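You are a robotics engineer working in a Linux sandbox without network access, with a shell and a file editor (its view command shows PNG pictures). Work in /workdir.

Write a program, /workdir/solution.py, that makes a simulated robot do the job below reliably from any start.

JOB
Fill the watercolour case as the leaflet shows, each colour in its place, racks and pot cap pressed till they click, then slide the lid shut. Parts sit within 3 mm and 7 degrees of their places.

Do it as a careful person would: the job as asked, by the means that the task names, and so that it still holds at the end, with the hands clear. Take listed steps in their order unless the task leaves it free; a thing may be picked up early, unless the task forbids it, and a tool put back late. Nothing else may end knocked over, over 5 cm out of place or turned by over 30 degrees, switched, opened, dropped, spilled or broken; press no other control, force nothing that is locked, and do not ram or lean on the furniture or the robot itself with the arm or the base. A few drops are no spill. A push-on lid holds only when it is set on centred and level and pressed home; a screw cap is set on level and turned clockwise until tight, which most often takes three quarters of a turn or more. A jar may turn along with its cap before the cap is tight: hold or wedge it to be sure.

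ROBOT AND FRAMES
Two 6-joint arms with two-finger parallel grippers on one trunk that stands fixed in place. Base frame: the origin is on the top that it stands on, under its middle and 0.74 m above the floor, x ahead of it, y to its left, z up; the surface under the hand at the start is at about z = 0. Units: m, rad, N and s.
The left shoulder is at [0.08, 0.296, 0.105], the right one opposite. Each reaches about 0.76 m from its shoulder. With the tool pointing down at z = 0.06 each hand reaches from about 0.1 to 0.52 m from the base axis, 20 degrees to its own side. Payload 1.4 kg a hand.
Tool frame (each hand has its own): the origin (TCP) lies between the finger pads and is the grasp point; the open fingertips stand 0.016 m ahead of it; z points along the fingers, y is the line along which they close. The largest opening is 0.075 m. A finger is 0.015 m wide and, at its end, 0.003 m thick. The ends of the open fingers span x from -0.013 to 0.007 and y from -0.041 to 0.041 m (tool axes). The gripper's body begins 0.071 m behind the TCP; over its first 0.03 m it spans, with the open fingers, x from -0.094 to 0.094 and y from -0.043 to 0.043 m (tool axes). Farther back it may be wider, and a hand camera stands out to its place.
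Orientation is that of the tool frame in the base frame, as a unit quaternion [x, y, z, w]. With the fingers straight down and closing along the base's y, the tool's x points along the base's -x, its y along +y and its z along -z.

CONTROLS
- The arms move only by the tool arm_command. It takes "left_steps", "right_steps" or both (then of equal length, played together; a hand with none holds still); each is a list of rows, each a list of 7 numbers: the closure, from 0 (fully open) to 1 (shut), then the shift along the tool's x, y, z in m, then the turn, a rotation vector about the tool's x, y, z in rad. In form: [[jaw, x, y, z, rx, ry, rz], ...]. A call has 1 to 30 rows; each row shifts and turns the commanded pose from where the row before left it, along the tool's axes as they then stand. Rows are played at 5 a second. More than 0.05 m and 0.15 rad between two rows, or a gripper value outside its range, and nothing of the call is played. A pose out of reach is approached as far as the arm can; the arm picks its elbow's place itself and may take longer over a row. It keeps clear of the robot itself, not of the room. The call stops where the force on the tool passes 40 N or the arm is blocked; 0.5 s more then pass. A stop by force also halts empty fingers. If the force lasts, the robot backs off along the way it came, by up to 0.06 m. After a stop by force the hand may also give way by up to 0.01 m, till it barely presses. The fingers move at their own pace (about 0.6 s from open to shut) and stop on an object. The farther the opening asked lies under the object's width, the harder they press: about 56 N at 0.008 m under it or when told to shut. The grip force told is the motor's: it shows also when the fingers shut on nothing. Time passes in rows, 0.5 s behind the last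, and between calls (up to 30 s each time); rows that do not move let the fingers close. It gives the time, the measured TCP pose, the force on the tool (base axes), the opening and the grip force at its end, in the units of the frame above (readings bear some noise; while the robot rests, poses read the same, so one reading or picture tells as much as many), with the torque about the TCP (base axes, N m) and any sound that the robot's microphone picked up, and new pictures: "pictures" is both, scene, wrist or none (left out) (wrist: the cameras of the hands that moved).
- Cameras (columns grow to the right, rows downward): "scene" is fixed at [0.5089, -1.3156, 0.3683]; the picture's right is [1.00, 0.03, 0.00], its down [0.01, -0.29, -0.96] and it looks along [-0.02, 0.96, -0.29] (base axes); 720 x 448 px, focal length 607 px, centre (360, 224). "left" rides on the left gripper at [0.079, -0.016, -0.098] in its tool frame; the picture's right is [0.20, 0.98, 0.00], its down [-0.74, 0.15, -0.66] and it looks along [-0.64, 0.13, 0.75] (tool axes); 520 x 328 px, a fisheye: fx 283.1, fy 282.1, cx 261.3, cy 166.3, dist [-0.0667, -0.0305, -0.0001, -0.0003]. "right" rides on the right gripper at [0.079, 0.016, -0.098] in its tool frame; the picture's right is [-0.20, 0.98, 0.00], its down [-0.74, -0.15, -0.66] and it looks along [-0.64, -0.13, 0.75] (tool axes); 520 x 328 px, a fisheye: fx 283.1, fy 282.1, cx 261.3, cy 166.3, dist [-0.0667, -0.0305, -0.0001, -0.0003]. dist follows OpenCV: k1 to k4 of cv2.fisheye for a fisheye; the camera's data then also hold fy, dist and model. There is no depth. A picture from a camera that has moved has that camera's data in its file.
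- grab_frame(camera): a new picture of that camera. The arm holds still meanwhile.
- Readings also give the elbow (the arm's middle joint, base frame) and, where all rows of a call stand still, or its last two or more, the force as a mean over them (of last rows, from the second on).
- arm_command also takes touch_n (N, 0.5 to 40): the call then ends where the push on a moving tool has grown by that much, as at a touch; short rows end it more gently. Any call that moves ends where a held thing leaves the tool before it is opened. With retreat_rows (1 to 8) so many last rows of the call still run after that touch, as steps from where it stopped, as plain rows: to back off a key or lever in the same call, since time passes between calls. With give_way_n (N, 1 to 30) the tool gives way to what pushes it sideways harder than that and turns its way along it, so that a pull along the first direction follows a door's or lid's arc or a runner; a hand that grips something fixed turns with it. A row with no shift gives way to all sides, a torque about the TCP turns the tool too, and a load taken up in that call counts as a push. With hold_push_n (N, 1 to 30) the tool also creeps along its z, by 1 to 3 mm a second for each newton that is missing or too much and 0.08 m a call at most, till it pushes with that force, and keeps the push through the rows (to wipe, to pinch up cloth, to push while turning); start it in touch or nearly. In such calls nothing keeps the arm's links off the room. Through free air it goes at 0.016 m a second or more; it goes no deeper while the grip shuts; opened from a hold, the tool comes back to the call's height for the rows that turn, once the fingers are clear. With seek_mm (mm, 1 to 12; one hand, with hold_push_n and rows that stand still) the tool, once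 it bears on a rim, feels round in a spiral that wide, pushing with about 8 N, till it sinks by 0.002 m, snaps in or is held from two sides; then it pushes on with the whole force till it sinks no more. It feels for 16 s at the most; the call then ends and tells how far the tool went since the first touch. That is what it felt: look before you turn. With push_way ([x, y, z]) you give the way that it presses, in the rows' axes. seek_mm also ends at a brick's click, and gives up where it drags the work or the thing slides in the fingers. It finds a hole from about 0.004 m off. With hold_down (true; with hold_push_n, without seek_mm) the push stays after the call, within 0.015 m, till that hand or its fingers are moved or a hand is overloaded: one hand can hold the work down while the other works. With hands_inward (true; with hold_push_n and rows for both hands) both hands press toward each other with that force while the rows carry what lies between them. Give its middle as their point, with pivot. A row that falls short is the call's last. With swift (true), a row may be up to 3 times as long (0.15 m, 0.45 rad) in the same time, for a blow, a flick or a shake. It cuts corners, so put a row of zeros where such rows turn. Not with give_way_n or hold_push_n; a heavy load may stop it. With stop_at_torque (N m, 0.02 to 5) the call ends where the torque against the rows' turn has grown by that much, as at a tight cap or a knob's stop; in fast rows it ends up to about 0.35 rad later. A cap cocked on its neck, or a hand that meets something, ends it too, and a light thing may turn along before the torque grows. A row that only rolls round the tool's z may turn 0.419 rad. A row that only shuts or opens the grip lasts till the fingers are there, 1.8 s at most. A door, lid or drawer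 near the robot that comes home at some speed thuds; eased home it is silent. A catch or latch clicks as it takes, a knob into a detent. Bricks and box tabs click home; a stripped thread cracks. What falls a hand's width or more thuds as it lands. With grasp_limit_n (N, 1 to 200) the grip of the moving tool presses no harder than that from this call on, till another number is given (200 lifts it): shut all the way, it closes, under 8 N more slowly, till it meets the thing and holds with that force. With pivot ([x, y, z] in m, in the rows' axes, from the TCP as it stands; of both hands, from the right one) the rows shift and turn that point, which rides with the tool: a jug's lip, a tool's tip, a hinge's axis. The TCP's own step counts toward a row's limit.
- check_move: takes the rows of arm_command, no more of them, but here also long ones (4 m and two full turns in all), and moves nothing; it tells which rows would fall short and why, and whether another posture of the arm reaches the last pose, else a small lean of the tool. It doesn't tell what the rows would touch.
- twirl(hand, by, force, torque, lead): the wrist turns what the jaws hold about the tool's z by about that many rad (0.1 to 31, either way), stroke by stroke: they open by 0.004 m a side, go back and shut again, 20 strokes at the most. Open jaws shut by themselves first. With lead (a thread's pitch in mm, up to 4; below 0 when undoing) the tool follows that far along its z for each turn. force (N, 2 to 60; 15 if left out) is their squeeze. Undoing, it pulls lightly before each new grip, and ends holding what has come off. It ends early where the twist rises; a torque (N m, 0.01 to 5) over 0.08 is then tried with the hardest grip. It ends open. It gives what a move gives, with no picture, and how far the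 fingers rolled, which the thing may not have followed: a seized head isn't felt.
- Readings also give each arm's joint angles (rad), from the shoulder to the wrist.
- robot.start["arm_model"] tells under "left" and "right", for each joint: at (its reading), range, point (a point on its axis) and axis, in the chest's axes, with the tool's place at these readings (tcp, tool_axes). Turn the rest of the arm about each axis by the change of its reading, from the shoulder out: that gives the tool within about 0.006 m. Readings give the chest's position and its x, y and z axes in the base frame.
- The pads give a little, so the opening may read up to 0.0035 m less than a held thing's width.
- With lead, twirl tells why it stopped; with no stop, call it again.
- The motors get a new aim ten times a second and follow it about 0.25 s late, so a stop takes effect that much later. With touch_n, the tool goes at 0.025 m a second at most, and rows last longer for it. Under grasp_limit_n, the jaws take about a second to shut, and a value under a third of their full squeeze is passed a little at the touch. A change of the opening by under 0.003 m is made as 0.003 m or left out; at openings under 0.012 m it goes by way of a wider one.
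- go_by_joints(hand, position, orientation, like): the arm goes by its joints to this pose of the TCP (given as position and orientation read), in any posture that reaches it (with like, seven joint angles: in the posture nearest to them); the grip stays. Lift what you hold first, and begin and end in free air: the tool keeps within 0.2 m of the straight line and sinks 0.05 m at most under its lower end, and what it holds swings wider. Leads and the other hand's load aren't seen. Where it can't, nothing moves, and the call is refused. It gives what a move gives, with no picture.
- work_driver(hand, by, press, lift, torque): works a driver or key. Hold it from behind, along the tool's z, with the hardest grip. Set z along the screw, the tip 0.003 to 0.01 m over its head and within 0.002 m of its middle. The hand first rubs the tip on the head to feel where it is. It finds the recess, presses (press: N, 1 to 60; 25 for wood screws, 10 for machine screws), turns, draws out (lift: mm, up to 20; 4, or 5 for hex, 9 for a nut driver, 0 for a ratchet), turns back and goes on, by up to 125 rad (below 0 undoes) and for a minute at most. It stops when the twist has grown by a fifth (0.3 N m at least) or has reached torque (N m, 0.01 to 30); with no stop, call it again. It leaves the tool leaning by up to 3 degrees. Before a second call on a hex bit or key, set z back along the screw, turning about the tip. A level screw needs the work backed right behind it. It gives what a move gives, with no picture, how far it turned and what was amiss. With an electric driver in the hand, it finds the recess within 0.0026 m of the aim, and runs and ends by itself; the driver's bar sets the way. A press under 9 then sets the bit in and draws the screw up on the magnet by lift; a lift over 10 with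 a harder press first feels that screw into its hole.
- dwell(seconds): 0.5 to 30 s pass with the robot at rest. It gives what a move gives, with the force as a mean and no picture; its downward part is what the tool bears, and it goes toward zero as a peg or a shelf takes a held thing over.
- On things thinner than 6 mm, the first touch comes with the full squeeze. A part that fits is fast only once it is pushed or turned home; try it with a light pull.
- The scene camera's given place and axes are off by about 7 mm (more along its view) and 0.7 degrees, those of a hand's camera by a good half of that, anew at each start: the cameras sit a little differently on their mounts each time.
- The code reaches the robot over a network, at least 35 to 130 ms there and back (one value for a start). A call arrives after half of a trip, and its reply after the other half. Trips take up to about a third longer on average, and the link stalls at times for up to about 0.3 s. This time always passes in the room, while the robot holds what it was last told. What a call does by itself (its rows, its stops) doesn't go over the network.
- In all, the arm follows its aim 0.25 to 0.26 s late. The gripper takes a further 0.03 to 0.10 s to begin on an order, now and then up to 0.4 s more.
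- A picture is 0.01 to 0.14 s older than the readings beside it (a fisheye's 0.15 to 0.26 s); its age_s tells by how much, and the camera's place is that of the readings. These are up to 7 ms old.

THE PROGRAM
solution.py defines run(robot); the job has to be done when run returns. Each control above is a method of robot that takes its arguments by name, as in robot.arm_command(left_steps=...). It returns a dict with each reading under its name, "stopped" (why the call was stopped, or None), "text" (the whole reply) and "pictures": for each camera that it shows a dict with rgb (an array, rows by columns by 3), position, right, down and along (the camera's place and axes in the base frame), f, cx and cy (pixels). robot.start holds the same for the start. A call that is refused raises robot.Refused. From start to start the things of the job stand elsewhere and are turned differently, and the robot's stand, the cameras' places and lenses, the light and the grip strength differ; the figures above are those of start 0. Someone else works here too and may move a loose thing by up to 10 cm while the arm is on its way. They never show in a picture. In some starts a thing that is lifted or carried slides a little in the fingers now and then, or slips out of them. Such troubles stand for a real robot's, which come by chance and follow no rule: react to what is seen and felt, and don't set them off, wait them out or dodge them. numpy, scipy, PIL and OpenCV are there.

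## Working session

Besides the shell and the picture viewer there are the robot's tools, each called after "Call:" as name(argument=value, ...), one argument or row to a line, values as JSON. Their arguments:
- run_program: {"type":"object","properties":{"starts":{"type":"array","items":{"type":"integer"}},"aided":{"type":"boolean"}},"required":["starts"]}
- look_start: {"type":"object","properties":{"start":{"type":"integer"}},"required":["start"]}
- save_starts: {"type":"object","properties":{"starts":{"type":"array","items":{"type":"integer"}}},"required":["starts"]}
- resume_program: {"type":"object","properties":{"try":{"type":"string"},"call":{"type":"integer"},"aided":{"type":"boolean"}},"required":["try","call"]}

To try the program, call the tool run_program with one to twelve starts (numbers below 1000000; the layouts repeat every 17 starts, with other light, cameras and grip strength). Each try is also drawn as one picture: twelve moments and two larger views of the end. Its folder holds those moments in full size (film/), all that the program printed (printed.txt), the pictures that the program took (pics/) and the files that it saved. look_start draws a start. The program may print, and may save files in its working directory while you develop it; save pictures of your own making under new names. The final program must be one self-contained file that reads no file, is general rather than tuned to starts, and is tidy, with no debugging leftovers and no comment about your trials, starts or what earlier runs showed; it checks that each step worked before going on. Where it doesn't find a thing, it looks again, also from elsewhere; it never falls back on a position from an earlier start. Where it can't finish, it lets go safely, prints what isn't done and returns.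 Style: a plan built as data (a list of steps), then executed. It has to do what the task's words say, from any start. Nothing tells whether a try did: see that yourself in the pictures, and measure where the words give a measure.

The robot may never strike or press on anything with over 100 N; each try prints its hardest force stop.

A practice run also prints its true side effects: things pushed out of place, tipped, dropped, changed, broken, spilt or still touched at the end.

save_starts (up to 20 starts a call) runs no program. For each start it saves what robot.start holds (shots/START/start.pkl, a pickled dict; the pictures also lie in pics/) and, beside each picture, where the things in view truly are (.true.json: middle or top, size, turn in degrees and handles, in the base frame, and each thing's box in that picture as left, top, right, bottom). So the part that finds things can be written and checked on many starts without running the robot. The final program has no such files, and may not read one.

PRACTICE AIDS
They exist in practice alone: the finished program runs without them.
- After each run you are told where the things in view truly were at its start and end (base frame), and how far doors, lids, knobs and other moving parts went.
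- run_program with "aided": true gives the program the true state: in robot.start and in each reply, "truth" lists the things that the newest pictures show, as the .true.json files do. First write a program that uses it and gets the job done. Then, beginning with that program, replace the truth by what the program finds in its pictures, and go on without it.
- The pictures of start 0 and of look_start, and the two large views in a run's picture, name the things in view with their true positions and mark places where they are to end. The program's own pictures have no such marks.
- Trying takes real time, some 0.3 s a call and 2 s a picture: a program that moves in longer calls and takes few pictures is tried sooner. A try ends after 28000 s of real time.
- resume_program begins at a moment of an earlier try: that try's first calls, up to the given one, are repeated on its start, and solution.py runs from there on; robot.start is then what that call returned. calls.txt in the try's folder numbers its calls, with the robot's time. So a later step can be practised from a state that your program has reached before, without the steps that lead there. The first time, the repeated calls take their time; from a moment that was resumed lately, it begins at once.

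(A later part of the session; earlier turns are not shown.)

```bash
cd /workdir && cat src/a_geometry.py src/d_arm.py src/f_parts.py
```

```text
"""Fill the watercolour case as its leaflet shows and slide the lid shut.

The hand cameras do the measuring: wire models of the case and its parts are fitted to the edges
in their pictures, which also calibrates the soft arms. The job is the list PLAN at the end.
Poses are 4 x 4 matrices in the base frame; a part's origin is the middle of its underside.
"""
from copy import copy
from dataclasses import dataclass
from functools import cache

import cv2
import numpy as np
from scipy.linalg import block_diag
from scipy.spatial.transform import Rotation

MM = 0.001
DEG = np.pi / 180
UP = np.array([0.0, 0.0, 1.0])


class Trouble(Exception):
    """A step did not work out."""


# ---------------------------------------------------------------- poses (most take stacks of them)

def pose(at=(0, 0, 0), turn=None):
    at = np.asarray(at, float)
    T = np.tile(np.eye(4), at.shape[:-1] + (1, 1))
    T[..., :3, 3] = at
    if turn is not None:
        T[..., :3, :3] = turn
    return T


def shift(x=0.0, y=0.0, z=0.0):
    return pose(np.stack(np.broadcast_arrays(x, y, z), -1))


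def spin(axis, angle):
    T = np.tile(np.eye(4), np.shape(angle) + (1, 1))
    a, b = (axis + 1) % 3, (axis + 2) % 3
    T[..., a, a] = T[..., b, b] = np.cos(angle)
    T[..., b, a] = np.sin(angle)
    T[..., a, b] = -np.sin(angle)
    return T


def rot_x(angle):
    return spin(0, angle)


def rot_y(angle):
    return spin(1, angle)


def rot_z(angle):
    return spin(2, angle)


def rot(vector):
    return pose(turn=cv2.Rodrigues(np.array(vector, float))[0])


def flat(x, y, yaw, z=0.0):
    return shift(x, y, z) @ rot_z(yaw)


def inv(T):
    turn = np.swapaxes(T[..., :3, :3], -1, -2)
    return pose(-(turn @ T[..., :3, 3:])[..., 0], turn)


def apply(T, points):
    moved = np.asarray(points) @ np.swapaxes(T[..., :3, :3], -1, -2)
    return moved + (T[..., :3, 3] if np.ndim(points) == 1 else T[..., None, :3, 3])


def rotvec(T):
    return Rotation.from_matrix(T[..., :3, :3]).as_rotvec()


def nudge(T, step):
    """T shifted by step[:3] and turned about its own origin by step[3:], in base axes."""
    return pose(T[:3, 3] + step[:3], rot(step[3:])[:3, :3] @ T[:3, :3])


def between(A, B):
    """The nudge that takes A to B."""
    return np.concatenate([B[..., :3, 3] - A[..., :3, 3], rotvec(B @ inv(A))], -1)


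def yaw_of(T):
    return np.arctan2(T[..., 1, 0], T[..., 0, 0])


def tilt_of(T):
    return np.arccos(np.clip(T[..., 2, 2], -1, 1))


def level(T, z=0.0):
    return flat(*T[:2, 3], yaw_of(T), z)


def levelled(T):
    """T turned the short way so that one of its axes stands upright."""
    axis = np.abs(T[2, :3]).argmax()
    way = np.cross(T[:3, axis] * np.sign(T[2, axis]), UP)
    return nudge(T, np.r_[0, 0, 0, unit(way) * np.arcsin(norm(way))])


def wrap(angle, period=2 * np.pi):
    return (angle + period / 2) % period - period / 2


def norm(v):
    return np.sqrt((np.asarray(v) ** 2).sum(-1))


def unit(v):
    return v / (norm(v)[..., None] + 1e-12)


def ramp(value, low, high):
    return np.clip((value - low) / (high - low), 0, 1)


def combinations(*choices):
    """Every combination of the choices, as one flat array for each."""
    return [grid.ravel() for grid in np.meshgrid(*choices, indexing="ij")]


def box_distance(points, low, high):
    """Signed distance of points from an axis-aligned box."""
    d = np.maximum(np.asarray(low) - points, points - np.asarray(high))
    return norm(np.maximum(d, 0)) + np.minimum(d.max(-1), 0)


def ball_gap(balls, others):
    """The least gap between two sets of balls (x, y, z, radius)."""
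    apart = norm(balls[..., :, None, :3] - others[..., None, :, :3])
    return (apart - balls[..., :, None, 3] - others[..., None, :, 3]).min((-1, -2))


def placed(T, balls):
    centres = apply(T, balls[:, :3])
    return np.concatenate([centres, np.broadcast_to(balls[:, 3:], centres.shape[:-1] + (1,))], -1)


DOWN = rot_y(np.pi)


# ---------------------------------------------------------------- arm kinematics
# Joints: base yaw, shoulder, elbow, wrist pitch, wrist yaw, roll; the same signs for both arms.

SHOULDER, UPPER_ARM, FOREARM, WRIST = 0.02, 0.264, (0.245, 0.06), 0.074
TOOL = np.array([0.044, 0.0, 0.1662])
JOINT_LOW = np.array([-2.58, -1.53, 0.25, -1.535, -1.53, -2.055])
JOINT_HIGH = np.array([2.58, 2.05, 3.05, 1.535, 1.53, 2.055])
JOINT_AXES = (2, 1, 1, 1, 0, 2)


def links(root, q):
    """The frames that the six joints turn, and the tool's."""
    q = np.moveaxis(q, -1, 0)
    base = pose(root) @ rot_z(q[0])
    shoulder = base @ shift(SHOULDER) @ rot_y(q[1])
    elbow = shoulder @ shift(z=UPPER_ARM) @ rot_y(q[2] - np.pi / 2)
    pitch = elbow @ shift(FOREARM[0], 0, FOREARM[1]) @ rot_y(q[3] - np.pi / 2)
    centre = pitch @ shift(z=-WRIST) @ rot_x(q[4])
    roll = centre @ rot_z(q[5])
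    return base, shoulder, elbow, pitch, centre, roll, roll @ DOWN @ pose(TOOL)


def forward(root, q):
    return links(root, q)[-1]


def inverse(root, T):
    """Joint angles for a tool pose; not a number where it is too far away."""
    centre = apply(T, -TOOL) - root
    yaw = np.arctan2(centre[..., 1], centre[..., 0])
    M = rot_z(-yaw) @ T @ DOWN
    pitch = np.arctan2(M[..., 0, 2], M[..., 2, 2])
    r = norm(centre[..., :2]) - SHOULDER + WRIST * np.sin(pitch)
    z = centre[..., 2] + WRIST * np.cos(pitch)
    fore = np.hypot(*FOREARM)
    cosine = (r * r + z * z - UPPER_ARM ** 2 - fore ** 2) / (2 * UPPER_ARM * fore)
    bend = np.where(np.abs(cosine) <= 1, np.arccos(np.clip(cosine, -1, 1)), np.nan)
    shoulder = np.arctan2(r, z) - np.arctan2(fore * np.sin(bend), UPPER_ARM + fore * cosine)
    elbow = bend + np.arctan2(FOREARM[1], FOREARM[0])
    return np.stack([yaw, shoulder, elbow, pitch - shoulder - elbow + np.pi,
                     -np.arcsin(np.clip(M[..., 1, 2], -1, 1)), np.arctan2(M[..., 1, 0], M[..., 1, 1])], -1)


def twists(frames, axes, point):
    """As columns, the nudges of a point that turns about an axis of each frame give."""
    return np.array([[*np.cross(F[:3, axis], point - F[:3, 3]), *F[:3, axis]] for F, axis in zip(frames, axes)]).T


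def jacobian(root, q, point):
    return twists(links(root, q), JOINT_AXES, point)


# The robot as balls (x, y, z, radius). The hand's are in the tool frame, a finger's y from its pad.
FINGER_BALLS = MM * np.array([
    [4.5, 1.3, 14, 2], [-3, 1.3, 14, 2], [4.5, 2, 6, 2.5], [-8, 2, 6, 2.5], [4, 2.5, -2, 3],
    [-11, 2.5, -2, 3], [3, 3.5, -11, 4], [-14, 3.5, -11, 4], [2, 5.5, -21, 6], [-18, 5.5, -21, 6],
    [0, 8, -32, 8], [-22, 8, -32, 8], [-3, 11, -45, 11], [-27, 11, -45, 11],
    [-3, 12, -60, 12], [-45, 11, -50, 11], [-65, 12, -61, 12], [-83, 12, -66, 11]])
BODY_BALLS = MM * np.array(
    [[x, y, -80, 12] for x in (0, -28, -56, -83) for y in (-33, 0, 33)]
    + [[-44, 0, z, 36] for z in (-112, -140, -170)] + [[x, 0, -108, 10] for x in (5, 30, 55)])
CAMERA_BALL = MM * np.array([87, 0, -107, 21])
HAND_OUTLINE = MM * np.array([[0, 0, -20, 55], [-45, 0, -80, 65], [-44, 0, -150, 42], [20, 0, -95, 50], [85, 0, -107, 40]])
UPPER_BALLS = np.array([[0, 0, z, 0.04] for z in np.linspace(0, UPPER_ARM, 7)])
FORE_BALLS = np.array([[x, 0, FOREARM[1], 0.038] for x in np.linspace(0.03, FOREARM[0], 6)])
MOTOR_BALLS = np.array([[0.035, 0, -WRIST, 0.038], [0.072, 0, -WRIST, 0.04]])
PILLAR_BALLS = np.array([[0, 0, -0.09, 0.038], [0, 0, -0.06, 0.038]])
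MAST_BALLS = np.array([[0, 0, 0.015, 0.052], [0, 0, 0.06, 0.045]]
                      + [[-0.31 * s, 0, 0.07 + 0.95 * s, 0.026] for s in np.arange(0.03, 0.75, 0.035)])


def hand_balls(side, gap):
    camera = CAMERA_BALL + (0, -0.018 * side, 0, 0)
    return np.vstack([(FINGER_BALLS + (0, gap / 2, 0, 0)) * (1, s, 1, 1) for s in (1, -1)]
                     + [BODY_BALLS, camera])


def arm_balls(root, q):
    """Balls round the pillar and upper arm, balls round the forearm and wrist, and the tool pose."""
    base, shoulder, elbow, pitch, _, _, tool = links(root, q)
    upper = np.concatenate([placed(base, PILLAR_BALLS), placed(shoulder, UPPER_BALLS)], -2)
    return upper, np.concatenate([placed(elbow, FORE_BALLS), placed(pitch, MOTOR_BALLS)], -2), tool



# ---------------------------------------------------------------- one arm

FULL_GAP = 0.075
PAD = np.array([0.00075, 0, 0.0125])    # the point of the pads that takes a part, in the tool frame
PLAY = 0.001 * np.array([3.5, 1, 0.5, 2.5, 3.5, 2])      # a link trails its motor by this much
STIFFNESS = np.array([80, 80, 80, 10, 10, 10])           # of the motors, in N m per rad
OFFSETS, SAG, MOUNT = slice(0, 6), slice(6, 9), slice(9, 15)
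ERROR_DOUBT = np.array([0.03] + [0.05] * 5 + [0.03] * 3 + [0.004] * 3 + [0.012] * 3)


def levers(q):
    """How far out the hand hangs from the shoulder, the elbow and the wrist, in the joints' places."""
    slope = q[..., 1] + q[..., 2] - np.pi / 2
    wrist = -0.13 * np.sin(slope + q[..., 3] - np.pi / 2)
    elbow = wrist + FOREARM[0] * np.cos(slope) + FOREARM[1] * np.sin(slope)
    return np.stack([elbow + UPPER_ARM * np.sin(q[..., 1]), elbow, wrist], -1)


def friction(q):
    """How far a moving motor trails its aim."""
    shoulder, _, wrist = np.abs(levers(q))
    return 0.001 * np.array([7, np.clip(66 * shoulder - 2, 8, 30), 16, 11 + 35 * wrist, 11.3, 14])


def droop(q):
    """How far the arm's weight takes a motor past its aim."""
    return np.r_[0, levers(q) * (0.014, 0.005, 0.02), 0, 0]


class Arm:
    """An arm with what is known of its errors. Joint angles are the links' true ones unless named motor or aim."""

    def __init__(self, robot, name):
        self.robot, self.name, self.side = robot, name, 1 if name == "left" else -1
        points = robot.start["arm_model"][name]["point"]
        self.root = np.round(robot.start["chest position"], 2) * (1, 1, 0) + (*points[0][:2], robot.start["chest position"][2])
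        self.errors = np.zeros(len(ERROR_DOUBT))
        self.motor, self.way = None, np.zeros(6)
        self.read(robot.start)
        self.nominal_mount = inv(forward(self.root, self.motor)) @ View(robot.start["pictures"][name]).T
        self.aim, self.synced = self.motor.copy(), False
        self.opening, self.stopped = self.gap, None
        self.held = self.hold = None    # the part in the fingers, and its pose in the tool frame
        self.gain = np.ones(3)          # the camera's white balance
        self.probe = View(robot.start["pictures"][name])    # to try out what a picture would show
        self.probe.T = self.mount
        self.probe.blocked |= self.probe.cover([np.vstack(finger_hulls(gap)[:4]) for gap in (0, FULL_GAP)] + finger_hulls(0)[4:], 4)
        self.probe.blocked[:12] = self.probe.blocked[-12:] = True

    def read(self, reply):
        j, s = reply[self.name + "_joint angles"], self.side
        motor = np.array([-s * j[0], j[1], j[3], j[4], s * (j[5] - np.pi / 2), s * j[6]])
        position = forward(self.root, motor)[:3, 3]
        J = jacobian(self.root, motor, position)[:3]
        motor += J.T @ np.linalg.solve(J @ J.T + 0.02 * np.eye(3), reply[self.name + "_position"] - position)
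        if self.motor is not None:
            self.way = np.clip(self.way + (motor - self.motor) / np.maximum(PLAY, 0.002), -1, 1)
        self.motor, self.reply = motor, reply
        self.gap = reply[self.name + "_finger_gap"]
        self.force = np.array(reply[self.name + "_contact_force"])

    def bend(self, q):
        """True minus motor angles, without the play."""
        bend = np.zeros(np.shape(q)) + self.errors[OFFSETS]
        bend[..., 1:4] += self.errors[SAG] * levers(q)
        return bend

    def joints(self, motor, way):
        return motor + self.bend(motor) - PLAY * way

    @property
    def q(self):
        return self.joints(self.motor, self.way)

    @property
    def tool(self):
        return forward(self.root, self.q)

    @property
    def mount(self):
        return nudge(self.nominal_mount, self.errors[MOUNT])

    def slack(self, q):
        """How far the motors stay from their limits at these angles; -1 where there are none."""
        motor = q - self.bend(q)
        return np.nan_to_num(np.minimum(motor - JOINT_LOW, JOINT_HIGH - motor).min(-1), nan=-1)

    def balls(self):
        upper, fore, tool = arm_balls(self.root, self.q)
        return np.vstack([upper, fore, placed(tool, hand_balls(self.side, self.gap))])

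    def outline(self, q):
        """Fewer and larger balls round the arm at some angles."""
        upper, fore, tool = arm_balls(self.root, q)
        return np.vstack([upper, fore, placed(tool, HAND_OUTLINE)])

    def sync(self):
        """Aim the motors at where they stand, so that their aim is known again."""
        motor = np.clip(self.motor, JOINT_LOW + 0.01, JOINT_HIGH - 0.01)
        T = forward(self.root, motor)
        self.read(self.robot.go_by_joints(hand=self.name, position=T[:3, 3].tolist(),
                                          orientation=Rotation.from_matrix(T[:3, :3]).as_quat().tolist()))
        self.aim, self.synced = motor, True

    def play(self, aims, pace=0.04, still=0, **options):
        """Lead the motors' aim through a list of angles, by at most pace metres a row."""
        path = [self.aim]
        for aim in np.clip(np.reshape(aims, (-1, 6)), JOINT_LOW, JOINT_HIGH):
            poses = forward(self.root, np.linspace(path[-1], aim, 9))
            steps = between(poses[:-1], poses[1:])
            count = 8 * max(norm(steps[:, :3]).max() / pace, norm(steps[:, 3:]).max() / min(0.135, 5 * pace))
            path += list(np.linspace(path[-1], aim, int(count) + 2)[1:])
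        poses = forward(self.root, np.array(path + path[-1:] * still))
        steps = inv(poses[:-1]) @ poses[1:]
        rows = np.c_[np.full(len(steps), np.clip(1 - self.opening / FULL_GAP, 0, 1)), steps[:, :3, 3], rotvec(steps)]
        for first in range(0, len(rows), 30):
            reply = self.robot.arm_command(**{self.name + "_steps": rows[first:first + 30].tolist()}, **options)
            self.read(reply)
            self.aim, self.stopped = path[min(first + 30, len(path) - 1)], reply["stopped"]
            if self.stopped or np.abs(self.aim - self.motor).max() > 0.35:
                self.aim, self.synced = self.motor.copy(), False
                raise Trouble(f"the {self.name} arm was stopped: {self.stopped or 'it fell short'}")

    def follow(self, path, pace=0.04, still=1, **options):
        """Lead the links through a list of angles, aiming ahead of them by the friction and the play."""
        aims, last, play = [], self.q, self.way
        lead = np.clip((self.aim + droop(last) - self.motor) / friction(last), -0.7, 0.7)
        for q in path:
            moves = np.abs(q - last) > 0.002
            lead, play = (np.where(moves, np.sign(q - last), old) for old in (lead, play))
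            last = np.where(moves, q, last)
            aims.append(q - self.bend(q - self.bend(q)) + PLAY * play + friction(q) * lead - droop(q))
        self.play(aims, pace, still, **options)

    def glide(self, *targets, pace=0.012, **options):
        """Lead the tool along straight lines through poses."""
        poses = [self.tool]
        for T in targets:
            start, step = poses[-1], between(poses[-1], T)
            shares = np.linspace(0, 1, 2 + int(max(norm(step[:3]), 0.15 * norm(step[3:])) / max(0.9 * pace, 0.005)))
            poses += [nudge(start, share * step) for share in shares[1:]]
        path = inverse(self.root, np.array(poses[1:]))
        if np.isnan(path).any():
            raise Trouble(f"the {self.name} arm can't reach")
        self.follow(path, pace, **options)

    def push(self, force, point=PAD, **options):
        """Aim the motors so that a point of the tool bears on what it touches with a force."""
        strain = jacobian(self.root, self.q, apply(self.tool, point))[:3].T @ force / STIFFNESS
        self.play([self.motor - droop(self.q) + strain + np.clip(strain, -friction(self.q), friction(self.q))], **options)

    def grip(self, opening, **options):
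        self.opening = opening
        self.play([], still=2, **options)

    def look(self, bodies):
        """A picture, in which the balls bodies stand in the way."""
        view = View(self.robot.grab_frame(camera=self.name)["pictures"][self.name])
        view.arm, view.motor, view.way, view.gap, view.bodies = self, self.motor, self.way, self.gap, bodies
        self.locate(view)
        self.mask(view)
        return view

    def locate(self, view):
        view.tool = forward(self.root, self.joints(view.motor, view.way))
        view.T = view.tool @ self.mount

    def mask(self, view):
        view.balance(self.gain)
        fingers = view.cover([apply(view.tool, hull) for hull in finger_hulls(view.gap)], 3)
        view.blocked = view.off_lens | fingers | view.cover_balls(view.bodies)


# ---------------------------------------------------------------- the parts and how to find them

# Tones on a scale on which the table has TABLE_TONE.
TABLE_TONE, WHITE = 12, {None: (15.5, 15.3, 15.5)}
PAINTS = {"yellow": (17.3, 16, 8.1), "orange": (17.1, 12.1, 7.2), "red": (14.7, 8.2, 8.4), "pink": (17.1, 13, 15),
          "purple": (11.5, 8.9, 13.2), "blue": (8, 9.8, 15.4), "teal": (7.8, 13.8, 14.5), "green": (8.6, 13.1, 8.3),
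          "brown": (11.4, 9.4, 8.1), "black": (8.6, 8.5, 8.5)}
TOP_TONES = {"rack": (13.9, 13.8, 14.1), "well": (13.2, 13.1, 13.2), "pot": (11.9, 12, 12.3),
             "cap": (7.5, 9.6, 13.8), "brush": (13, 8.3, 8.5)}


def unlike(tone, colour):
    """The squared distance of a tone from a colour, in units of what shade and glare do to it."""
    seen, wanted = np.log(tone), np.log(colour)
    light = seen.mean(-1) - wanted.mean()
    hue = wanted - wanted.mean()
    off = seen - wanted - light[..., None]
    paler = off @ unit(hue)
    return (light / 0.13) ** 2 + (paler / (0.03 + 0.22 * norm(hue))) ** 2 + (norm(off) ** 2 - paler ** 2) / 0.035 ** 2


def upright(x, y, z):
    return (-x, -y, 0), (x, y, z)


class Kind:
    """A sort of part: its wire, its boxes in mm, the turns that leave it the same and the ways it can lie."""

    def __init__(self, name, count, wire, boxes, symmetry, turns=(), patch=None, propped=0):
        self.name, self.count, self.wire, self.boxes, self.symmetry = name, count, wire, boxes, symmetry
        self.patch = patch          # where its paint shows, in mm: half length, half width, height
        self.propped = propped      # how high over the board it is laid out
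        self.round = len(symmetry) > 2 and symmetry[1, 2, 2] == 1
        low, high = MM * np.array(boxes[0])
        self.middle, self.half = (low + high) / 2, (high - low) / 2
        self.corners = MM * np.vstack([box_corners(*box) for box in boxes])
        self.surface = np.c_[(*combinations(*(np.linspace(a, b, np.clip(int((b - a) / 0.001), 2, 45)) for a, b in zip(low, high))),)]
        self.surface = self.surface[box_distance(self.surface, low, high) > -1e-6]
        if self.round:
            self.surface = self.surface[norm(self.surface[:, :2]) <= high[0]]
        self.rim = np.vstack([ring(high[0] / MM, z, ANY) if self.round else loop(rectangle(*high[:2] / MM, z), ANY, 5)
                              for z in (low[2] / MM, high[2] / MM)])[:, :3]
        self.rests = [shift(z=-apply(turn @ pose(-self.middle), self.corners)[:, 2].min()) @ turn @ pose(-self.middle)
                      for turn in (np.eye(4), *turns)]
        radius = self.half.min()
        centres = combinations(*(np.linspace(a + radius, b - radius, 1 + int(np.ceil((b - a - 2 * radius) / 0.03 - 1e-6)))
                                 for a, b in zip(low, high)))
        self.balls = np.c_[(*centres, np.full(len(centres[0]), radius))]

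    def upper_wire(self, eye, up=UP):
        """The wire without the low edges of a tall part, which a seat may hide."""
        wire = self.wire(eye, up)
        return wire[wire[:, 2] > self.middle[2] + 0.002] if self.half[2] > 0.006 and up[2] > 0.7 else wire


HALF_TURN, ALL_ROUND = np.array([0, np.pi]), np.arange(24) * 15 * DEG
ON_SIDE, ON_END, OVER = rot_y(np.pi / 2), rot_x(np.pi / 2), rot_y(np.pi)
PAN_KIND = Kind("pan", 10, pan_wire, [upright(10, 15, 14)], rot_z(HALF_TURN), (ON_SIDE, ON_END, OVER), (6, 10, 13))
RACK_KIND = Kind("rack", 2, rack_wire, [upright(*RACK)], rot_z(HALF_TURN))
WELL_KIND = Kind("well", 2, well_wire, [upright(16, 16, 17)], rot_z(ALL_ROUND), (ON_SIDE,))
POT_KIND = Kind("pot", 1, pot_wire, [upright(19, 19, 24)], rot_z(ALL_ROUND), (ON_SIDE,))
CAP_KIND = Kind("cap", 1, cap_wire, [upright(CAP[0], *CAP)], rot_z(ALL_ROUND), (), (11, 11, 10))
BRUSH_KIND = Kind("brush", 1, brush_wire, [((-80, -4.5, -4.5), (80, 4.5, 4.5))], rot_x(ALL_ROUND), (), (35, 1, 3), 7.5)
LID_KIND = Kind("lid", 1, lid_wire, [upright(*LID), upright(*HANDLE)], rot_z(HALF_TURN), propped=7)
KINDS = (LID_KIND, RACK_KIND, BRUSH_KIND, CAP_KIND, WELL_KIND, POT_KIND, PAN_KIND)


@dataclass(eq=False)
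class Part:
    kind: Kind
    T: np.ndarray
    score: float = 0.0
    tone: np.ndarray = None
    colour: str = None          # of a pan's paint, once that has been seen
    seat: np.ndarray = None     # its pose in the case, once it is there

    @property
    def middle(self):
        return apply(self.T, self.kind.middle)

    def overlaps(self, other):
        return any(box_distance(apply(inv(a.T), b.middle) - a.kind.middle, -a.kind.half, a.kind.half) < 0.9 * b.kind.half[:2].min()
                   for a, b in ((self, other), (other, self)))


def paint_at(view, kind, T):
    """The tone of a part's paint if it lies at T, or None where that doesn't show."""
    if kind.patch is None:
        return None
    if kind is not BRUSH_KIND and apply(inv(T), view.eye)[2] < MM * kind.patch[2] + 0.2 * norm(view.eye - T[:3, 3]):
        return None
    x, y = combinations(np.linspace(-1, 1, 5), np.linspace(-1, 1, 5))
    pixels = view.project(apply(T, MM * np.c_[x, y, 1 + 0 * x] * kind.patch))
    shown = view.sees(pixels)
    return np.median(sample(view.tone, pixels[shown]), 0) if shown.sum() > 5 else None


class Mosaic:
    """Several views merged into a plan of the edges that lie at a height over the ground."""
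    STEP, WAYS = 0.0015, 12

    def __init__(self, views, ground, low, high, height):
        x, y = np.meshgrid(*(np.arange(a, b, self.STEP) for a, b in zip(low, high)))
        self.points = np.dstack([x, y, ground(np.dstack([x, y, 0 * x]), 0.01) + height])
        edges, self.seen = np.zeros(x.shape + (2,), np.float32), np.zeros(x.shape, np.float32)
        for view in views:
            rows, columns = np.nonzero(worth(view, self.points[::8, ::8]) > 0.01)
            if len(rows) == 0:
                continue
            window = tuple(slice(max(0, 8 * i.min() - 8), 8 * i.max() + 8) for i in (rows, columns))
            weight = cv2.erode(np.float32(worth(view, self.points[window])), np.ones((3, 3)))
            plan = sample(view.tone, view.project(self.points[window]))
            gx, gy = (cv2.Sobel(plan, cv2.CV_32F, *order, scale=1 / 8) for order in ((1, 0), (0, 1)))
            tensor = np.dstack([(gx * gx - gy * gy).mean(2), 2 * (gx * gy).mean(2), (gx * gx + gy * gy).mean(2)])
            tensor = cv2.GaussianBlur(tensor, (0, 0), 0.9)
            edges[window] += tensor[..., :2] * (weight / (tensor[..., 2] + 0.16 ** 2))[..., None]
            self.seen[window] += weight
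        edges /= self.seen[..., None] + 0.01
        angles = 2 * np.pi * np.arange(self.WAYS) / self.WAYS
        self.maps = [np.pad(edges @ np.float32([-np.cos(a), -np.sin(a)]), 100) for a in angles]

    def peaks(self, wire, period):
        """The level poses that best fit a wire seen from above, the best first."""
        wire = wire[np.linspace(0, len(wire) - 1, min(len(wire), 56)).astype(int)]
        height, width = self.seen.shape
        best, turn = np.full((height, width), -1, np.float32), np.zeros((height, width))
        for yaw in np.arange(0, period + 1e-6, np.clip(0.003 / norm(wire[:, :2]).max(), 0.035, 0.17)):
            spots = np.round(apply(rot_z(yaw), wire[:, :3]) / self.STEP).astype(int) + 100
            ways = np.round((np.arctan2(wire[:, 4], wire[:, 3]) + yaw) * self.WAYS / np.pi).astype(int) % self.WAYS
            total = np.zeros((height, width), np.float32)
            for (u, v, _), way in zip(spots, ways):
                total += self.maps[way][v:v + height, u:u + width]
            turn[total > best] = yaw
            np.maximum(best, total, out=best)
        best /= len(wire)
        rows, columns = np.nonzero((best == cv2.dilate(best, np.ones((9, 9)))) & (best > 0.17))
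        found = sorted(zip(best[rows, columns], rows, columns), reverse=True)[:80]
        return [pose(self.points[r, c]) @ rot_z(turn[r, c]) for _, r, c in found]
```

```bash
cd /workdir && cat src/g_room.py src/j_grasps.py dev.py x4.py build.sh
```

```text
# ---------------------------------------------------------------- the room and ways through it

WALL = 0.17
SLATS = [((13, y - 4, 0), (113, y + 4, 14)) for y in (75, -75)]
BRUSH_RESTS = [((a, y - 3, 0), (b, y + 3, top)) for y in (55, -48) for a, b, top in ((-57, -53, 20), (-53, -43, 13.5), (-43, -39, 20))]
FORKS = [((x - 3, -7.5, 0), (x + 3, 7.5, 34)) for x in (-110, 26.5)]
PARKED = np.array([0, -0.75, 2.15, 1.2, 0, 0])
HEADROOM = 0.02


def posture(reach, height, tilt):
    """The angles that hold the tool so far out and up, tilted outward by so many degrees."""
    return inverse(0.105 * UP, shift(reach, 0, height) @ rot_y(-tilt * DEG) @ DOWN)


def lifted(arm, q, height):
    """Angles near q that hold the tool about that much higher."""
    J = jacobian(arm.root, q, forward(arm.root, q)[:3, 3]) * np.array([1, 1, 1, 0.15, 0.15, 0.15])[:, None]
    return q + J.T @ np.linalg.solve(J @ J.T + 0.0005 * np.eye(6), np.r_[height * UP, 0, 0, 0])


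class Room:
    """What is known to stand where, and how clear of it an arm stays."""

    def __init__(self, arms, bench):
        self.arms, self.bench = arms, bench
        self.leaflet, self.leaflet_doubt = bench, (0.035, 0.15)
        self.boards, self.case, self.parts = [], None, []

    def other(self, arm):
        return self.arms[1 - self.arms.index(arm)]

    def look(self, arm):
        return arm.look(np.vstack([MAST_BALLS, arm_balls(arm.root, arm.q)[0], self.other(arm).balls()]))

    def ground(self, points, soft=0.001, grow=0.0):
        """The height of the table or board under points."""
        half = MM * np.array(BOARD_SIZE) + grow
        beside = [box_distance(apply(inv(board.T), points)[..., :2], -half, half) for board in self.boards]
        return MM * BOARD_HEIGHT * ramp(np.min(beside, 0), soft, -soft)

    def furniture(self):
        """The boards and the case as boxes: a pose, and a low and a high corner in mm."""
        if self.case is None:
            return [(self.bench, (-600, -750, 0), (0, 750, CASE_HEIGHT))]
        return ([(board.T, *upright(*BOARD_SIZE, BOARD_HEIGHT)) for board in self.boards]
                + [(self.boards[1].T, *box) for box in SLATS + BRUSH_RESTS]
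                + [(self.case.T, *box) for box in CASE_WALLS + FORKS])

    def settled(self, kind, T, grow=0.0):
        """The pose in which a part comes to rest if let down from the level pose T, with its supports grown a little."""
        points = apply(T, kind.surface)
        points = points[points[:, 2] < points[:, 2].min() + 0.0008]
        support = np.zeros(len(points))
        for place, low, high in self.furniture():
            if high[2] != 20 or kind is not BRUSH_KIND:
                over = box_distance(apply(inv(place), points)[:, :2], MM * np.array(low[:2]), MM * np.array(high[:2])) < grow
                support[over] = np.maximum(support[over], MM * high[2])
        middle, slope = apply(T, kind.middle), np.zeros(2)
        for step in (0.07, 0.012, 0.002):
            slopes = slope + step * np.c_[(*combinations(around(6, 1), around(6, 1)),)]
            lifts = (support - points[:, 2] - slopes @ (points - middle)[:, :2].T).max(1)
            best = (lifts + 0.0005 * norm(slopes)).argmin()
            slope = slopes[best]
        return pose(middle + lifts[best] * UP) @ rot((slope[1], -slope[0], 0)) @ pose(-middle) @ T

    def boxes(self, skip=()):
        return self.furniture() + [(part.T, *box) for part in self.parts if part not in skip for box in part.kind.boxes]

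    def low_gap(self, balls, boxes):
        """The gap between balls and the table with these boxes on it, as far as it is small."""
        gaps = balls[..., 2] - balls[..., 3]
        low = gaps < MM * CASE_HEIGHT + 2 * HEADROOM
        near, least = balls[low], gaps[low]
        for T, *corners in boxes if len(near) else ():
            corners = MM * np.array(corners)
            centre, size = apply(T, corners.mean(0)), norm(corners[1] - corners[0]) / 2 + 2 * HEADROOM
            close = norm(near[:, :2] - centre[:2]) - near[:, 3] < size
            gap = box_distance(apply(inv(T), near[close, :3]), *corners) - near[close, 3]
            least[close] = np.minimum(least[close], gap)
        gaps[low] = least
        return gaps.min(-1)

    def high_gap(self, balls):
        """The gap between balls and the leaflet, the wall and the camera mast."""
        x, y, z = np.moveaxis(apply(inv(self.leaflet), balls[..., :3]), -1, 0)
        (back, top), (depth, width) = MM * np.array(LEAFLET_TOP), self.leaflet_doubt
        leaflet = np.max([(z * back - x * top) / np.hypot(back, top) - depth, np.abs(y) - MM * LEAFLET_WIDTH - width, z - top - depth], 0)
        wall = WALL - apply(inv(self.bench), balls[..., :3])[..., 0]
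        return np.minimum((np.minimum(leaflet, wall) - balls[..., 3]).min(-1), ball_gap(balls, MAST_BALLS) - 0.004)

    def clearance(self, arm, q, gap, load=None, boxes=None, planning=False):
        """How clear of everything an arm is at each of the angles q, with load as balls in the tool frame."""
        upper, fore, tool = arm_balls(arm.root, q)
        balls = hand_balls(arm.side, gap) if load is None else np.vstack([load, hand_balls(arm.side, gap)])
        hand = placed(tool, balls)
        whole = np.concatenate([hand[..., ::2, :], hand[..., -1:, :], fore, upper[..., 3:, :]], -2)
        other = self.other(arm)
        other = other.outline(np.r_[other.q[0], PARKED[1:]] if planning else other.q)
        return np.min([self.low_gap(np.concatenate([hand, fore[..., -2:, :]], -2), self.boxes([arm.held]) if boxes is None else boxes),
                       self.high_gap(whole), ball_gap(whole, other) - 0.008,
                       3 * ball_gap(hand, upper), 0.7 * arm.slack(q)], 0)

    def route(self, arm, goal):
        """Angles that lead to goal with headroom, which is less only near the ends; short steps where it is small."""
        start, random = arm.q, np.random.default_rng(0)
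        load = None if arm.held is None else placed(arm.hold, arm.held.kind.balls)
        gap = max(arm.gap, arm.opening)
        boxes = self.boxes([arm.held]) + [(self.bench, (-600, -750, 0), (0, 750, CASE_HEIGHT - 15))]    # the case may be anywhere

        def paced(vias):
            path = [start, *vias, goal]
            legs = [np.linspace(a, b, 3 + int(40 * np.abs(a - b) @ (0.7, 0.6, 0.5, 0.3, 0.3, 0.15))) for a, b in zip(path, path[1:])]
            q = np.vstack(legs)
            if arm.slack(q).min() < min(0.01, arm.slack(start)):
                return None
            gaps = self.clearance(arm, q, gap, load, boxes)
            needed = [gaps[end] - 0.002 + 0.03 * np.abs(q - q[end]).max(1) for end in (0, -1)]
            if np.any(gaps < np.minimum(np.min(needed, 0), HEADROOM)):
                return None
            poses = forward(arm.root, q)
            steps = between(poses[:-1], poses[1:])
            lengths = np.max([norm(steps[:, :3]), 0.3 * norm(steps[:, 3:]), 0.3 * np.abs(np.diff(q, axis=0)).max(1)], 0)
            rows = np.r_[0, np.cumsum(lengths / np.clip(0.8 * gaps[1:], 0.01, 0.037))]
            return np.transpose([np.interp(np.linspace(0, rows[-1], int(rows[-1]) + 2)[1:], rows, angles) for angles in q.T])

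        def folded(q, like):
            return np.r_[q[0], like[1:5], q[5]]

        tries = [[]]
        for height in (0.02, 0.045, 0.08, 0.13):
            a, b = lifted(arm, start, height), lifted(arm, goal, height)
            tries += [[a], [b], [a, b]]
        for like in (posture(0.3, 0.17, 8), posture(0.17, 0.16, 5), PARKED):
            for ends in ((start, goal), (lifted(arm, start, 0.06), lifted(arm, goal, 0.06))):
                a, b = (folded(q, like) for q in ends)
                tries += [[ends[0], *vias, ends[1]] for vias in ([a], [b], [a, b])]
        for count in [1] * 30 + [2] * 90:
            yaws = random.uniform(min(start[0], goal[0]) - 0.6, max(start[0], goal[0]) + 0.6, count)
            tries.append([np.r_[yaw, random.choice([PARKED, posture(random.uniform(0.16, 0.4), 0.17, 8)])[1:5],
                                random.choice([start[5], goal[5], random.uniform(-2, 2)])] for yaw in yaws])
        for vias in tries:
            if (path := paced(vias)) is not None:
                return path
        raise Trouble(f"the {arm.name} arm has no free way")

    def travel(self, arm, goal, **options):
        arm.follow(self.route(arm, goal), **options)

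    def park(self, arm):
        """Fold an arm over its base, turned as little as will do."""
        goals = PARKED + np.outer(arm.q[0] + np.array([0, 0.3, -0.3, 0.6, -0.6, 1, -1, 1.5, -1.5]), np.eye(6)[0])
        self.travel(arm, goals[np.argmax(np.minimum(self.clearance(arm, goals, arm.gap), HEADROOM))])


# ---------------------------------------------------------------- choosing grasps

HOVER, SPARE = 0.055, 0.014


@dataclass(eq=False)
class Grasp:
    T: np.ndarray       # the tool in the part's frame as it takes hold
    shut: np.ndarray    # the same once the fingers have shut and lined the part up
    opening: float
    width: float
    cost: float         # of taking the part so
    fitting: float      # the cost of leading it into its seat so


def across(centre, lever, width, swings, turn=np.eye(4), most=30, skews=(0,), cost=0.0):
    """Grasps that close along the y axis of turn, swung about it from straight down and skewed; in mm and degrees."""
    poses = turn @ rot_y(np.multiply(swings, DEG)) @ DOWN
    poses[:, :3, 3] = MM * (centre - poses[:, :3, 2] * lever)
    grasps = []
    for T, swing in zip(poses @ pose(-PAD), swings):
        for skew in skews if abs(swing) < 55 else (0,):
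            askew = pose(MM * np.array(centre)) @ rot_z(skew * DEG) @ pose(-MM * np.array(centre))
            grasps.append(Grasp(askew @ T, T, MM * (width + 0.2 * abs(skew)) + SPARE, MM * width,
                                cost + abs(skew) / 20, (swing / 15) ** 2 if abs(swing) <= most else np.inf))
    return grasps


def by_the_rim(radius, height, wall):
    """Slanting grasps of a cup's near wall, for one that is too far away to be taken across."""
    grasps = []
    for tilt, end in zip(*combinations(np.array([35, 45, 52, 58]) * DEG, HALF_TURN)):
        opening = height * np.sin(tilt) + 6
        T = shift(0, -MM * radius, 0.004) @ rot_x(tilt) @ shift(0, MM * opening / 2, 0.016)
        shut = shift(0, MM * (wall / 2 - radius), MM * 0.4 * height + 0.016)
        grasps.append(Grasp(T @ rot_z(end) @ DOWN, shut @ rot_z(end) @ DOWN, MM * opening, MM * wall, 2, np.inf))
    return grasps


ROUND_ABOUT, FROM_ABOVE, ASKEW = np.arange(-180, 180, 7.5), np.arange(-52.5, 53, 7.5), (0, -12, 12, -24, 24)
GRASPS = {
    "pan": across((0, 0, 7), (5, 9, 4), 30, ROUND_ABOUT, skews=ASKEW) + across((0, 0, 7), (5, 9, 2), 20, ROUND_ABOUT, rot_z(np.pi / 2), -1),
    "rack": across((0, 0, 5), (0, 0, 2.5), 37, FROM_ABOVE, skews=ASKEW[:3]),
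    "well": across((0, 0, 8.5), (0, 0, 3), 32, ROUND_ABOUT) + by_the_rim(16, 17, 2.5),
    "pot": across((0, 0, 12), (0, 0, 4), 38, ROUND_ABOUT) + by_the_rim(19, 24, 1.5),
    "cap": across((0, 0, 4.5), (0, 0, 1), 43, FROM_ABOVE),
    "brush": [grasp for end in HALF_TURN for x in (0, -25, 25, -70)
              for grasp in across((x, 0, 0), (0, 0, 0), 9, FROM_ABOVE, rot_z(end), 30 if abs(x) < 30 else -1, cost=abs(x) / 50)],
    "lid": across((0, 0, 12), (0, 0, 1), 14, FROM_ABOVE, skews=ASKEW[:3]),
}


def hover(T, height=HOVER):
    """The pose that a tool pose is approached from."""
    return pose(height * unit(UP - T[..., :3, 2])) @ T


def grasp_costs(room, arm, part, T, boxes, taking, snug=0.0):
    """For each grasp of a part at T, how awkward it is (infinite: impossible) and which of its equal poses is best."""
    grasps = GRASPS[part.kind.name]
    openings = np.array([grasp.opening - snug for grasp in grasps])[:, None]
    tools = (T @ part.kind.symmetry) @ np.array([grasp.T if taking else grasp.shut for grasp in grasps])[:, None]
    q = inverse(arm.root, np.array([tools, hover(tools, HOVER / 3), hover(tools)]))
    slack = arm.slack(q).min(0)
    tilt = np.arccos(np.clip(-tools[..., 2, 2], -1, 1))
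    costs = np.full(slack.shape, np.inf)
    for opening in np.unique(openings):
        chosen = (slack > 0.02) & (tilt < 65 * DEG) & (openings == opening)
        if chosen.any():
            gaps = room.clearance(arm, q[:, chosen], opening, None, boxes, planning=True)
            gaps = np.minimum(gaps[0] + 0.002, gaps[1:].min(0))
            costs[chosen] = np.where(gaps > 0.002, ramp(gaps, 0.006, 0.002), np.inf)
    costs += (tilt / (45 * DEG)) ** 2 + 0.6 * ramp(slack, 0.25, 0.02) + np.array([grasp.cost for grasp in grasps])[:, None] * taking
    costs += 0.03 * np.nan_to_num(np.abs(q[0, ..., 5]) + 3 * np.abs(q[0, ..., 4]))
    return costs.min(1), costs.argmin(1)


def free_spots(room, part, arms):
    """A few places on even ground, clear of other things, that the arms reach with ease."""
    points = bench_points(room) * (1, 1, 0)
    points = points[apply(inv(room.bench), points)[:, 0] > -0.5]
    points[:, 2] = room.ground(points)
    size = norm(part.kind.half[:2])
    rim = points[:, None] + ring(size / MM + 12, 0, ANY, count=16)[:, :3]
    balls = np.c_[points + 0.03 * UP, np.full(len(points), 0.001)][:, None]
    gaps = [room.high_gap(balls) - 0.03] + [norm(points[:, :2] - arm.root[:2]) - 0.1 for arm in room.arms]
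    gaps += [box_distance(apply(inv(T), points)[:, :2], MM * np.array(low[:2]), MM * np.array(high[:2])) - 0.0005 * high[2]
             for T, low, high in room.boxes([part]) if high[2] != BOARD_HEIGHT]
    cramped = 3 * ramp(np.min(gaps, 0) - size, 0.04, 0.005) + 3 * (np.ptp(room.ground(rim), axis=1) > 0)
    reaches = [np.abs(norm(points[:, :2] - arm.root[:2]) - 0.33) for arm in arms]
    spots = []
    for reach in reaches * 2 + [np.max(reaches, 0)] * 2:
        costs = cramped + 8 * reach + norm(points - part.middle) + sum(2 * ramp(norm(points - spot), 0.15, 0.05) for spot in spots)
        if cramped[costs.argmin()] < 3:
            spots.append(points[costs.argmin()])
    return spots


@dataclass
class Move:
    arm: Arm
    grasp: Grasp
    start: np.ndarray       # of the part's equal poses at either end, those that the grasp goes with
    end: np.ndarray
    last: bool              # whether it ends in the seat


def first_move(room, arms, part, seat, beneath=()):
    """The first of the easiest moves, with regrasps where needed, that take a part to a seat (None: upright anywhere)."""
    kind, grasps = part.kind, GRASPS[part.kind.name]

    def options(T, taking, skip=(), snug=0.0):
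        boxes = room.boxes([part, *skip])
        return [T, *map(np.array, zip(*(grasp_costs(room, arm, part, T, boxes, taking, snug) for arm in arms)))]

    def price(a, b):
        return 1.5 + (a[1] + b[1]).min()

    here, goals = options(part.T, True), []
    if seat is not None:
        goals = [options(seat, False, beneath, 0.004)]
        goals[0][1] = 2 * goals[0][1] + [grasp.fitting for grasp in grasps]
    ways = [(price(here, goal), goal) for goal in goals]
    if np.isfinite(here[1]).any() and min([cost for cost, _ in ways], default=np.inf) > 3.5:
        yaws = [0] if kind.round else np.arange(0, (2 if kind is BRUSH_KIND else 1) * np.pi, np.pi / 4)
        places = [pose(spot) @ rot_z(yaw) for spot in free_spots(room, part, arms) for yaw in yaws]
        stands = [options(place @ kind.rests[0], False) for place in places]
        onward = [min((price(options(stand[0], True), goal) for goal in goals), default=0) for stand in stands]
        ways += [(price(here, stand) + cost, stand) for stand, cost in zip(stands, onward)]
        if not any(np.isfinite(cost) for cost, _ in ways):
            sides = [options(place @ rot_z(end) @ rest, False) for place in places for end in HALF_TURN for rest in kind.rests[1:2]]
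            ways += [(price(here, side) + min(price(side, stand) + cost for stand, cost in zip(stands, onward)), side)
                     for side in stands + sides]
    cost, there = min(ways, key=lambda way: way[0], default=(np.inf, None))
    if not np.isfinite(cost):
        return None
    best = np.unravel_index((here[1] + there[1]).argmin(), here[1].shape)
    start, end = (T @ kind.symmetry[which[best]] for T, _, which in (here, there))
    move = Move(arms[best[0]], grasps[best[1]], start, end, any(there is goal for goal in goals))
    move.cost = cost
    return move


# ================================================================ development harness
import pickle, io, glob as _glob, traceback, time as _time
np.set_printoptions(precision=1, suppress=True, linewidth=200)
QUIET = False
class Spy:
    def __init__(s, robot, count=0):
        s.robot, s.count, s.log, s.start, s.Refused, s.views = robot, count, [], robot.start, robot.Refused, []
    def __getattr__(s, name):
        def call(**k):
            s.count += 1
            r = getattr(s.robot, name)(**k)
            s.log.append((s.count, name, {a: b for a, b in k.items() if 'steps' not in a}, {a: b for a, b in r.items() if a != 'pictures'}))
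            extra = [l for l in r['text'].split('\n') if not l.startswith(('left', 'right', 'chest', 'clock'))]
            if name != 'grab_frame' and extra: note('  >>', ' | '.join(extra)[:300])
            return r
        return call
SPY = None
LINES = []
def note(*items):
    def show(x):
        if isinstance(x, np.ndarray) and x.shape == (6,): return '[%.1f %.1f %.1f | %.1f %.1f %.1f]' % (*(x[:3] / MM), *(x[3:] / DEG))
        return str(x)
    line = ' '.join([str(SPY.count if SPY else '')] + [show(x) for x in items])
    LINES.append(line)
    if not QUIET: print(line)
def _shared():
    out = {n: v for n, v in globals().items() if isinstance(v, (type, Kind, type(note))) and getattr(v, '__module__', None) == note.__module__}
    out['SPY'] = SPY
    return out
def dump(obj, path):
    names = {id(v): n for n, v in _shared().items() if v is not None}
    class P(pickle.Pickler):
        def persistent_id(s, o): return names.get(id(o))
    with open(path, 'wb') as f: P(f).dump(obj)
def undump(path):
    class U(pickle.Unpickler):
        def persistent_load(s, n): return globals()[n]
    with open(path, 'rb') as f: return U(f).load()
def checkpoint(w, name):
    dump((SPY.count, w), f'ck_{name}.pkl'); note('CHECKPOINT', name)
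_look = Room.look
def _spied_look(room, arm):
    v = _look(room, arm)
    if SPY is not None and room.case is not None:
        SPY.views.append(dict(call=SPY.count, rgb=v.rgb, T=v.T, tool=v.tool, gap=v.gap, arm=arm.name, blocked=np.packbits(v.blocked), gain=v.gain, focal=v.focal, centre=v.centre, dist=v.dist,
                              case=room.case.T, parts=[(p.kind.name, p.T, p.colour) for p in room.parts], hold=arm.hold, held=arm.held and arm.held.kind.name))
    return v
Room.look = _spied_look
def run(robot):
    global SPY
    SPY = Spy(robot)
    try:
        if RESUME:
            SPY.count, w = undump(_glob.glob('/workdir/runs/%s*/ck_%s.pkl' % RESUME)[0])
        else:
            w = Worker(SPY)
        experiment(w)
    except Exception:
        print(" | ".join(l.strip() for l in traceback.format_exc(limit=-4).split("\n")[1:] if "~" not in l and "^" not in l)[-600:])
    finally:
        pickle.dump(dict(log=SPY.log, views=SPY.views), open('log.pkl', 'wb')); open('notes.txt', 'w').write('\n'.join(LINES) + '\n')
def pick(w, name, colour=None, k=0):
    return [p for p in w.room.parts if p.kind.name == name and (colour is None or p.colour == colour)][k]
def truth(name, near=None):
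    """the true place of a thing in the case's frame (mm), from the latest reply that lists both"""
    L = [e[3]['truth'] for e in SPY.log if e[3].get('truth')]
    if not L: return None
    cases = [t for l in L for t in l if t['name'] == 'watercolour case']
    if not cases: return None
    C = flat(*cases[-1]['centre'][:2], cases[-1]['yaw'] * DEG)
    out = [(apply(inv(C), np.array(t['centre'])) / MM, wrap(t['yaw'] - cases[-1]['yaw'], 180), t['tilt']) for t in L[-1] if name in t['name']]
    if near is not None: out = sorted(out, key=lambda o: norm(o[0][:2] - np.array(near)[:2]))[:1]
    return ' '.join('T(%.1f %.1f %.1f y%d t%d)' % (*(o[0] - (0 if near is None else np.array(near))), o[1], o[2]) for o in out)
RESUME = ('026', 's9')
def experiment(w):
    global QUIET
    QUIET = True
    if not RESUME: w.survey(); w.use(w.hands[0])
    for k, step in list(enumerate(PLAN))[int(RESUME[1][1:]) if RESUME else 0:-1]:
        checkpoint(w, 's%d' % k)
        w.install(step)
    checkpoint(w, 's16')
#!/bin/bash
# build.sh [extra files]: lib.py = all of src; solution.py = src + extras
cd /workdir; cat src/*.py > lib.py; cat src/*.py "$@" > solution.py
```

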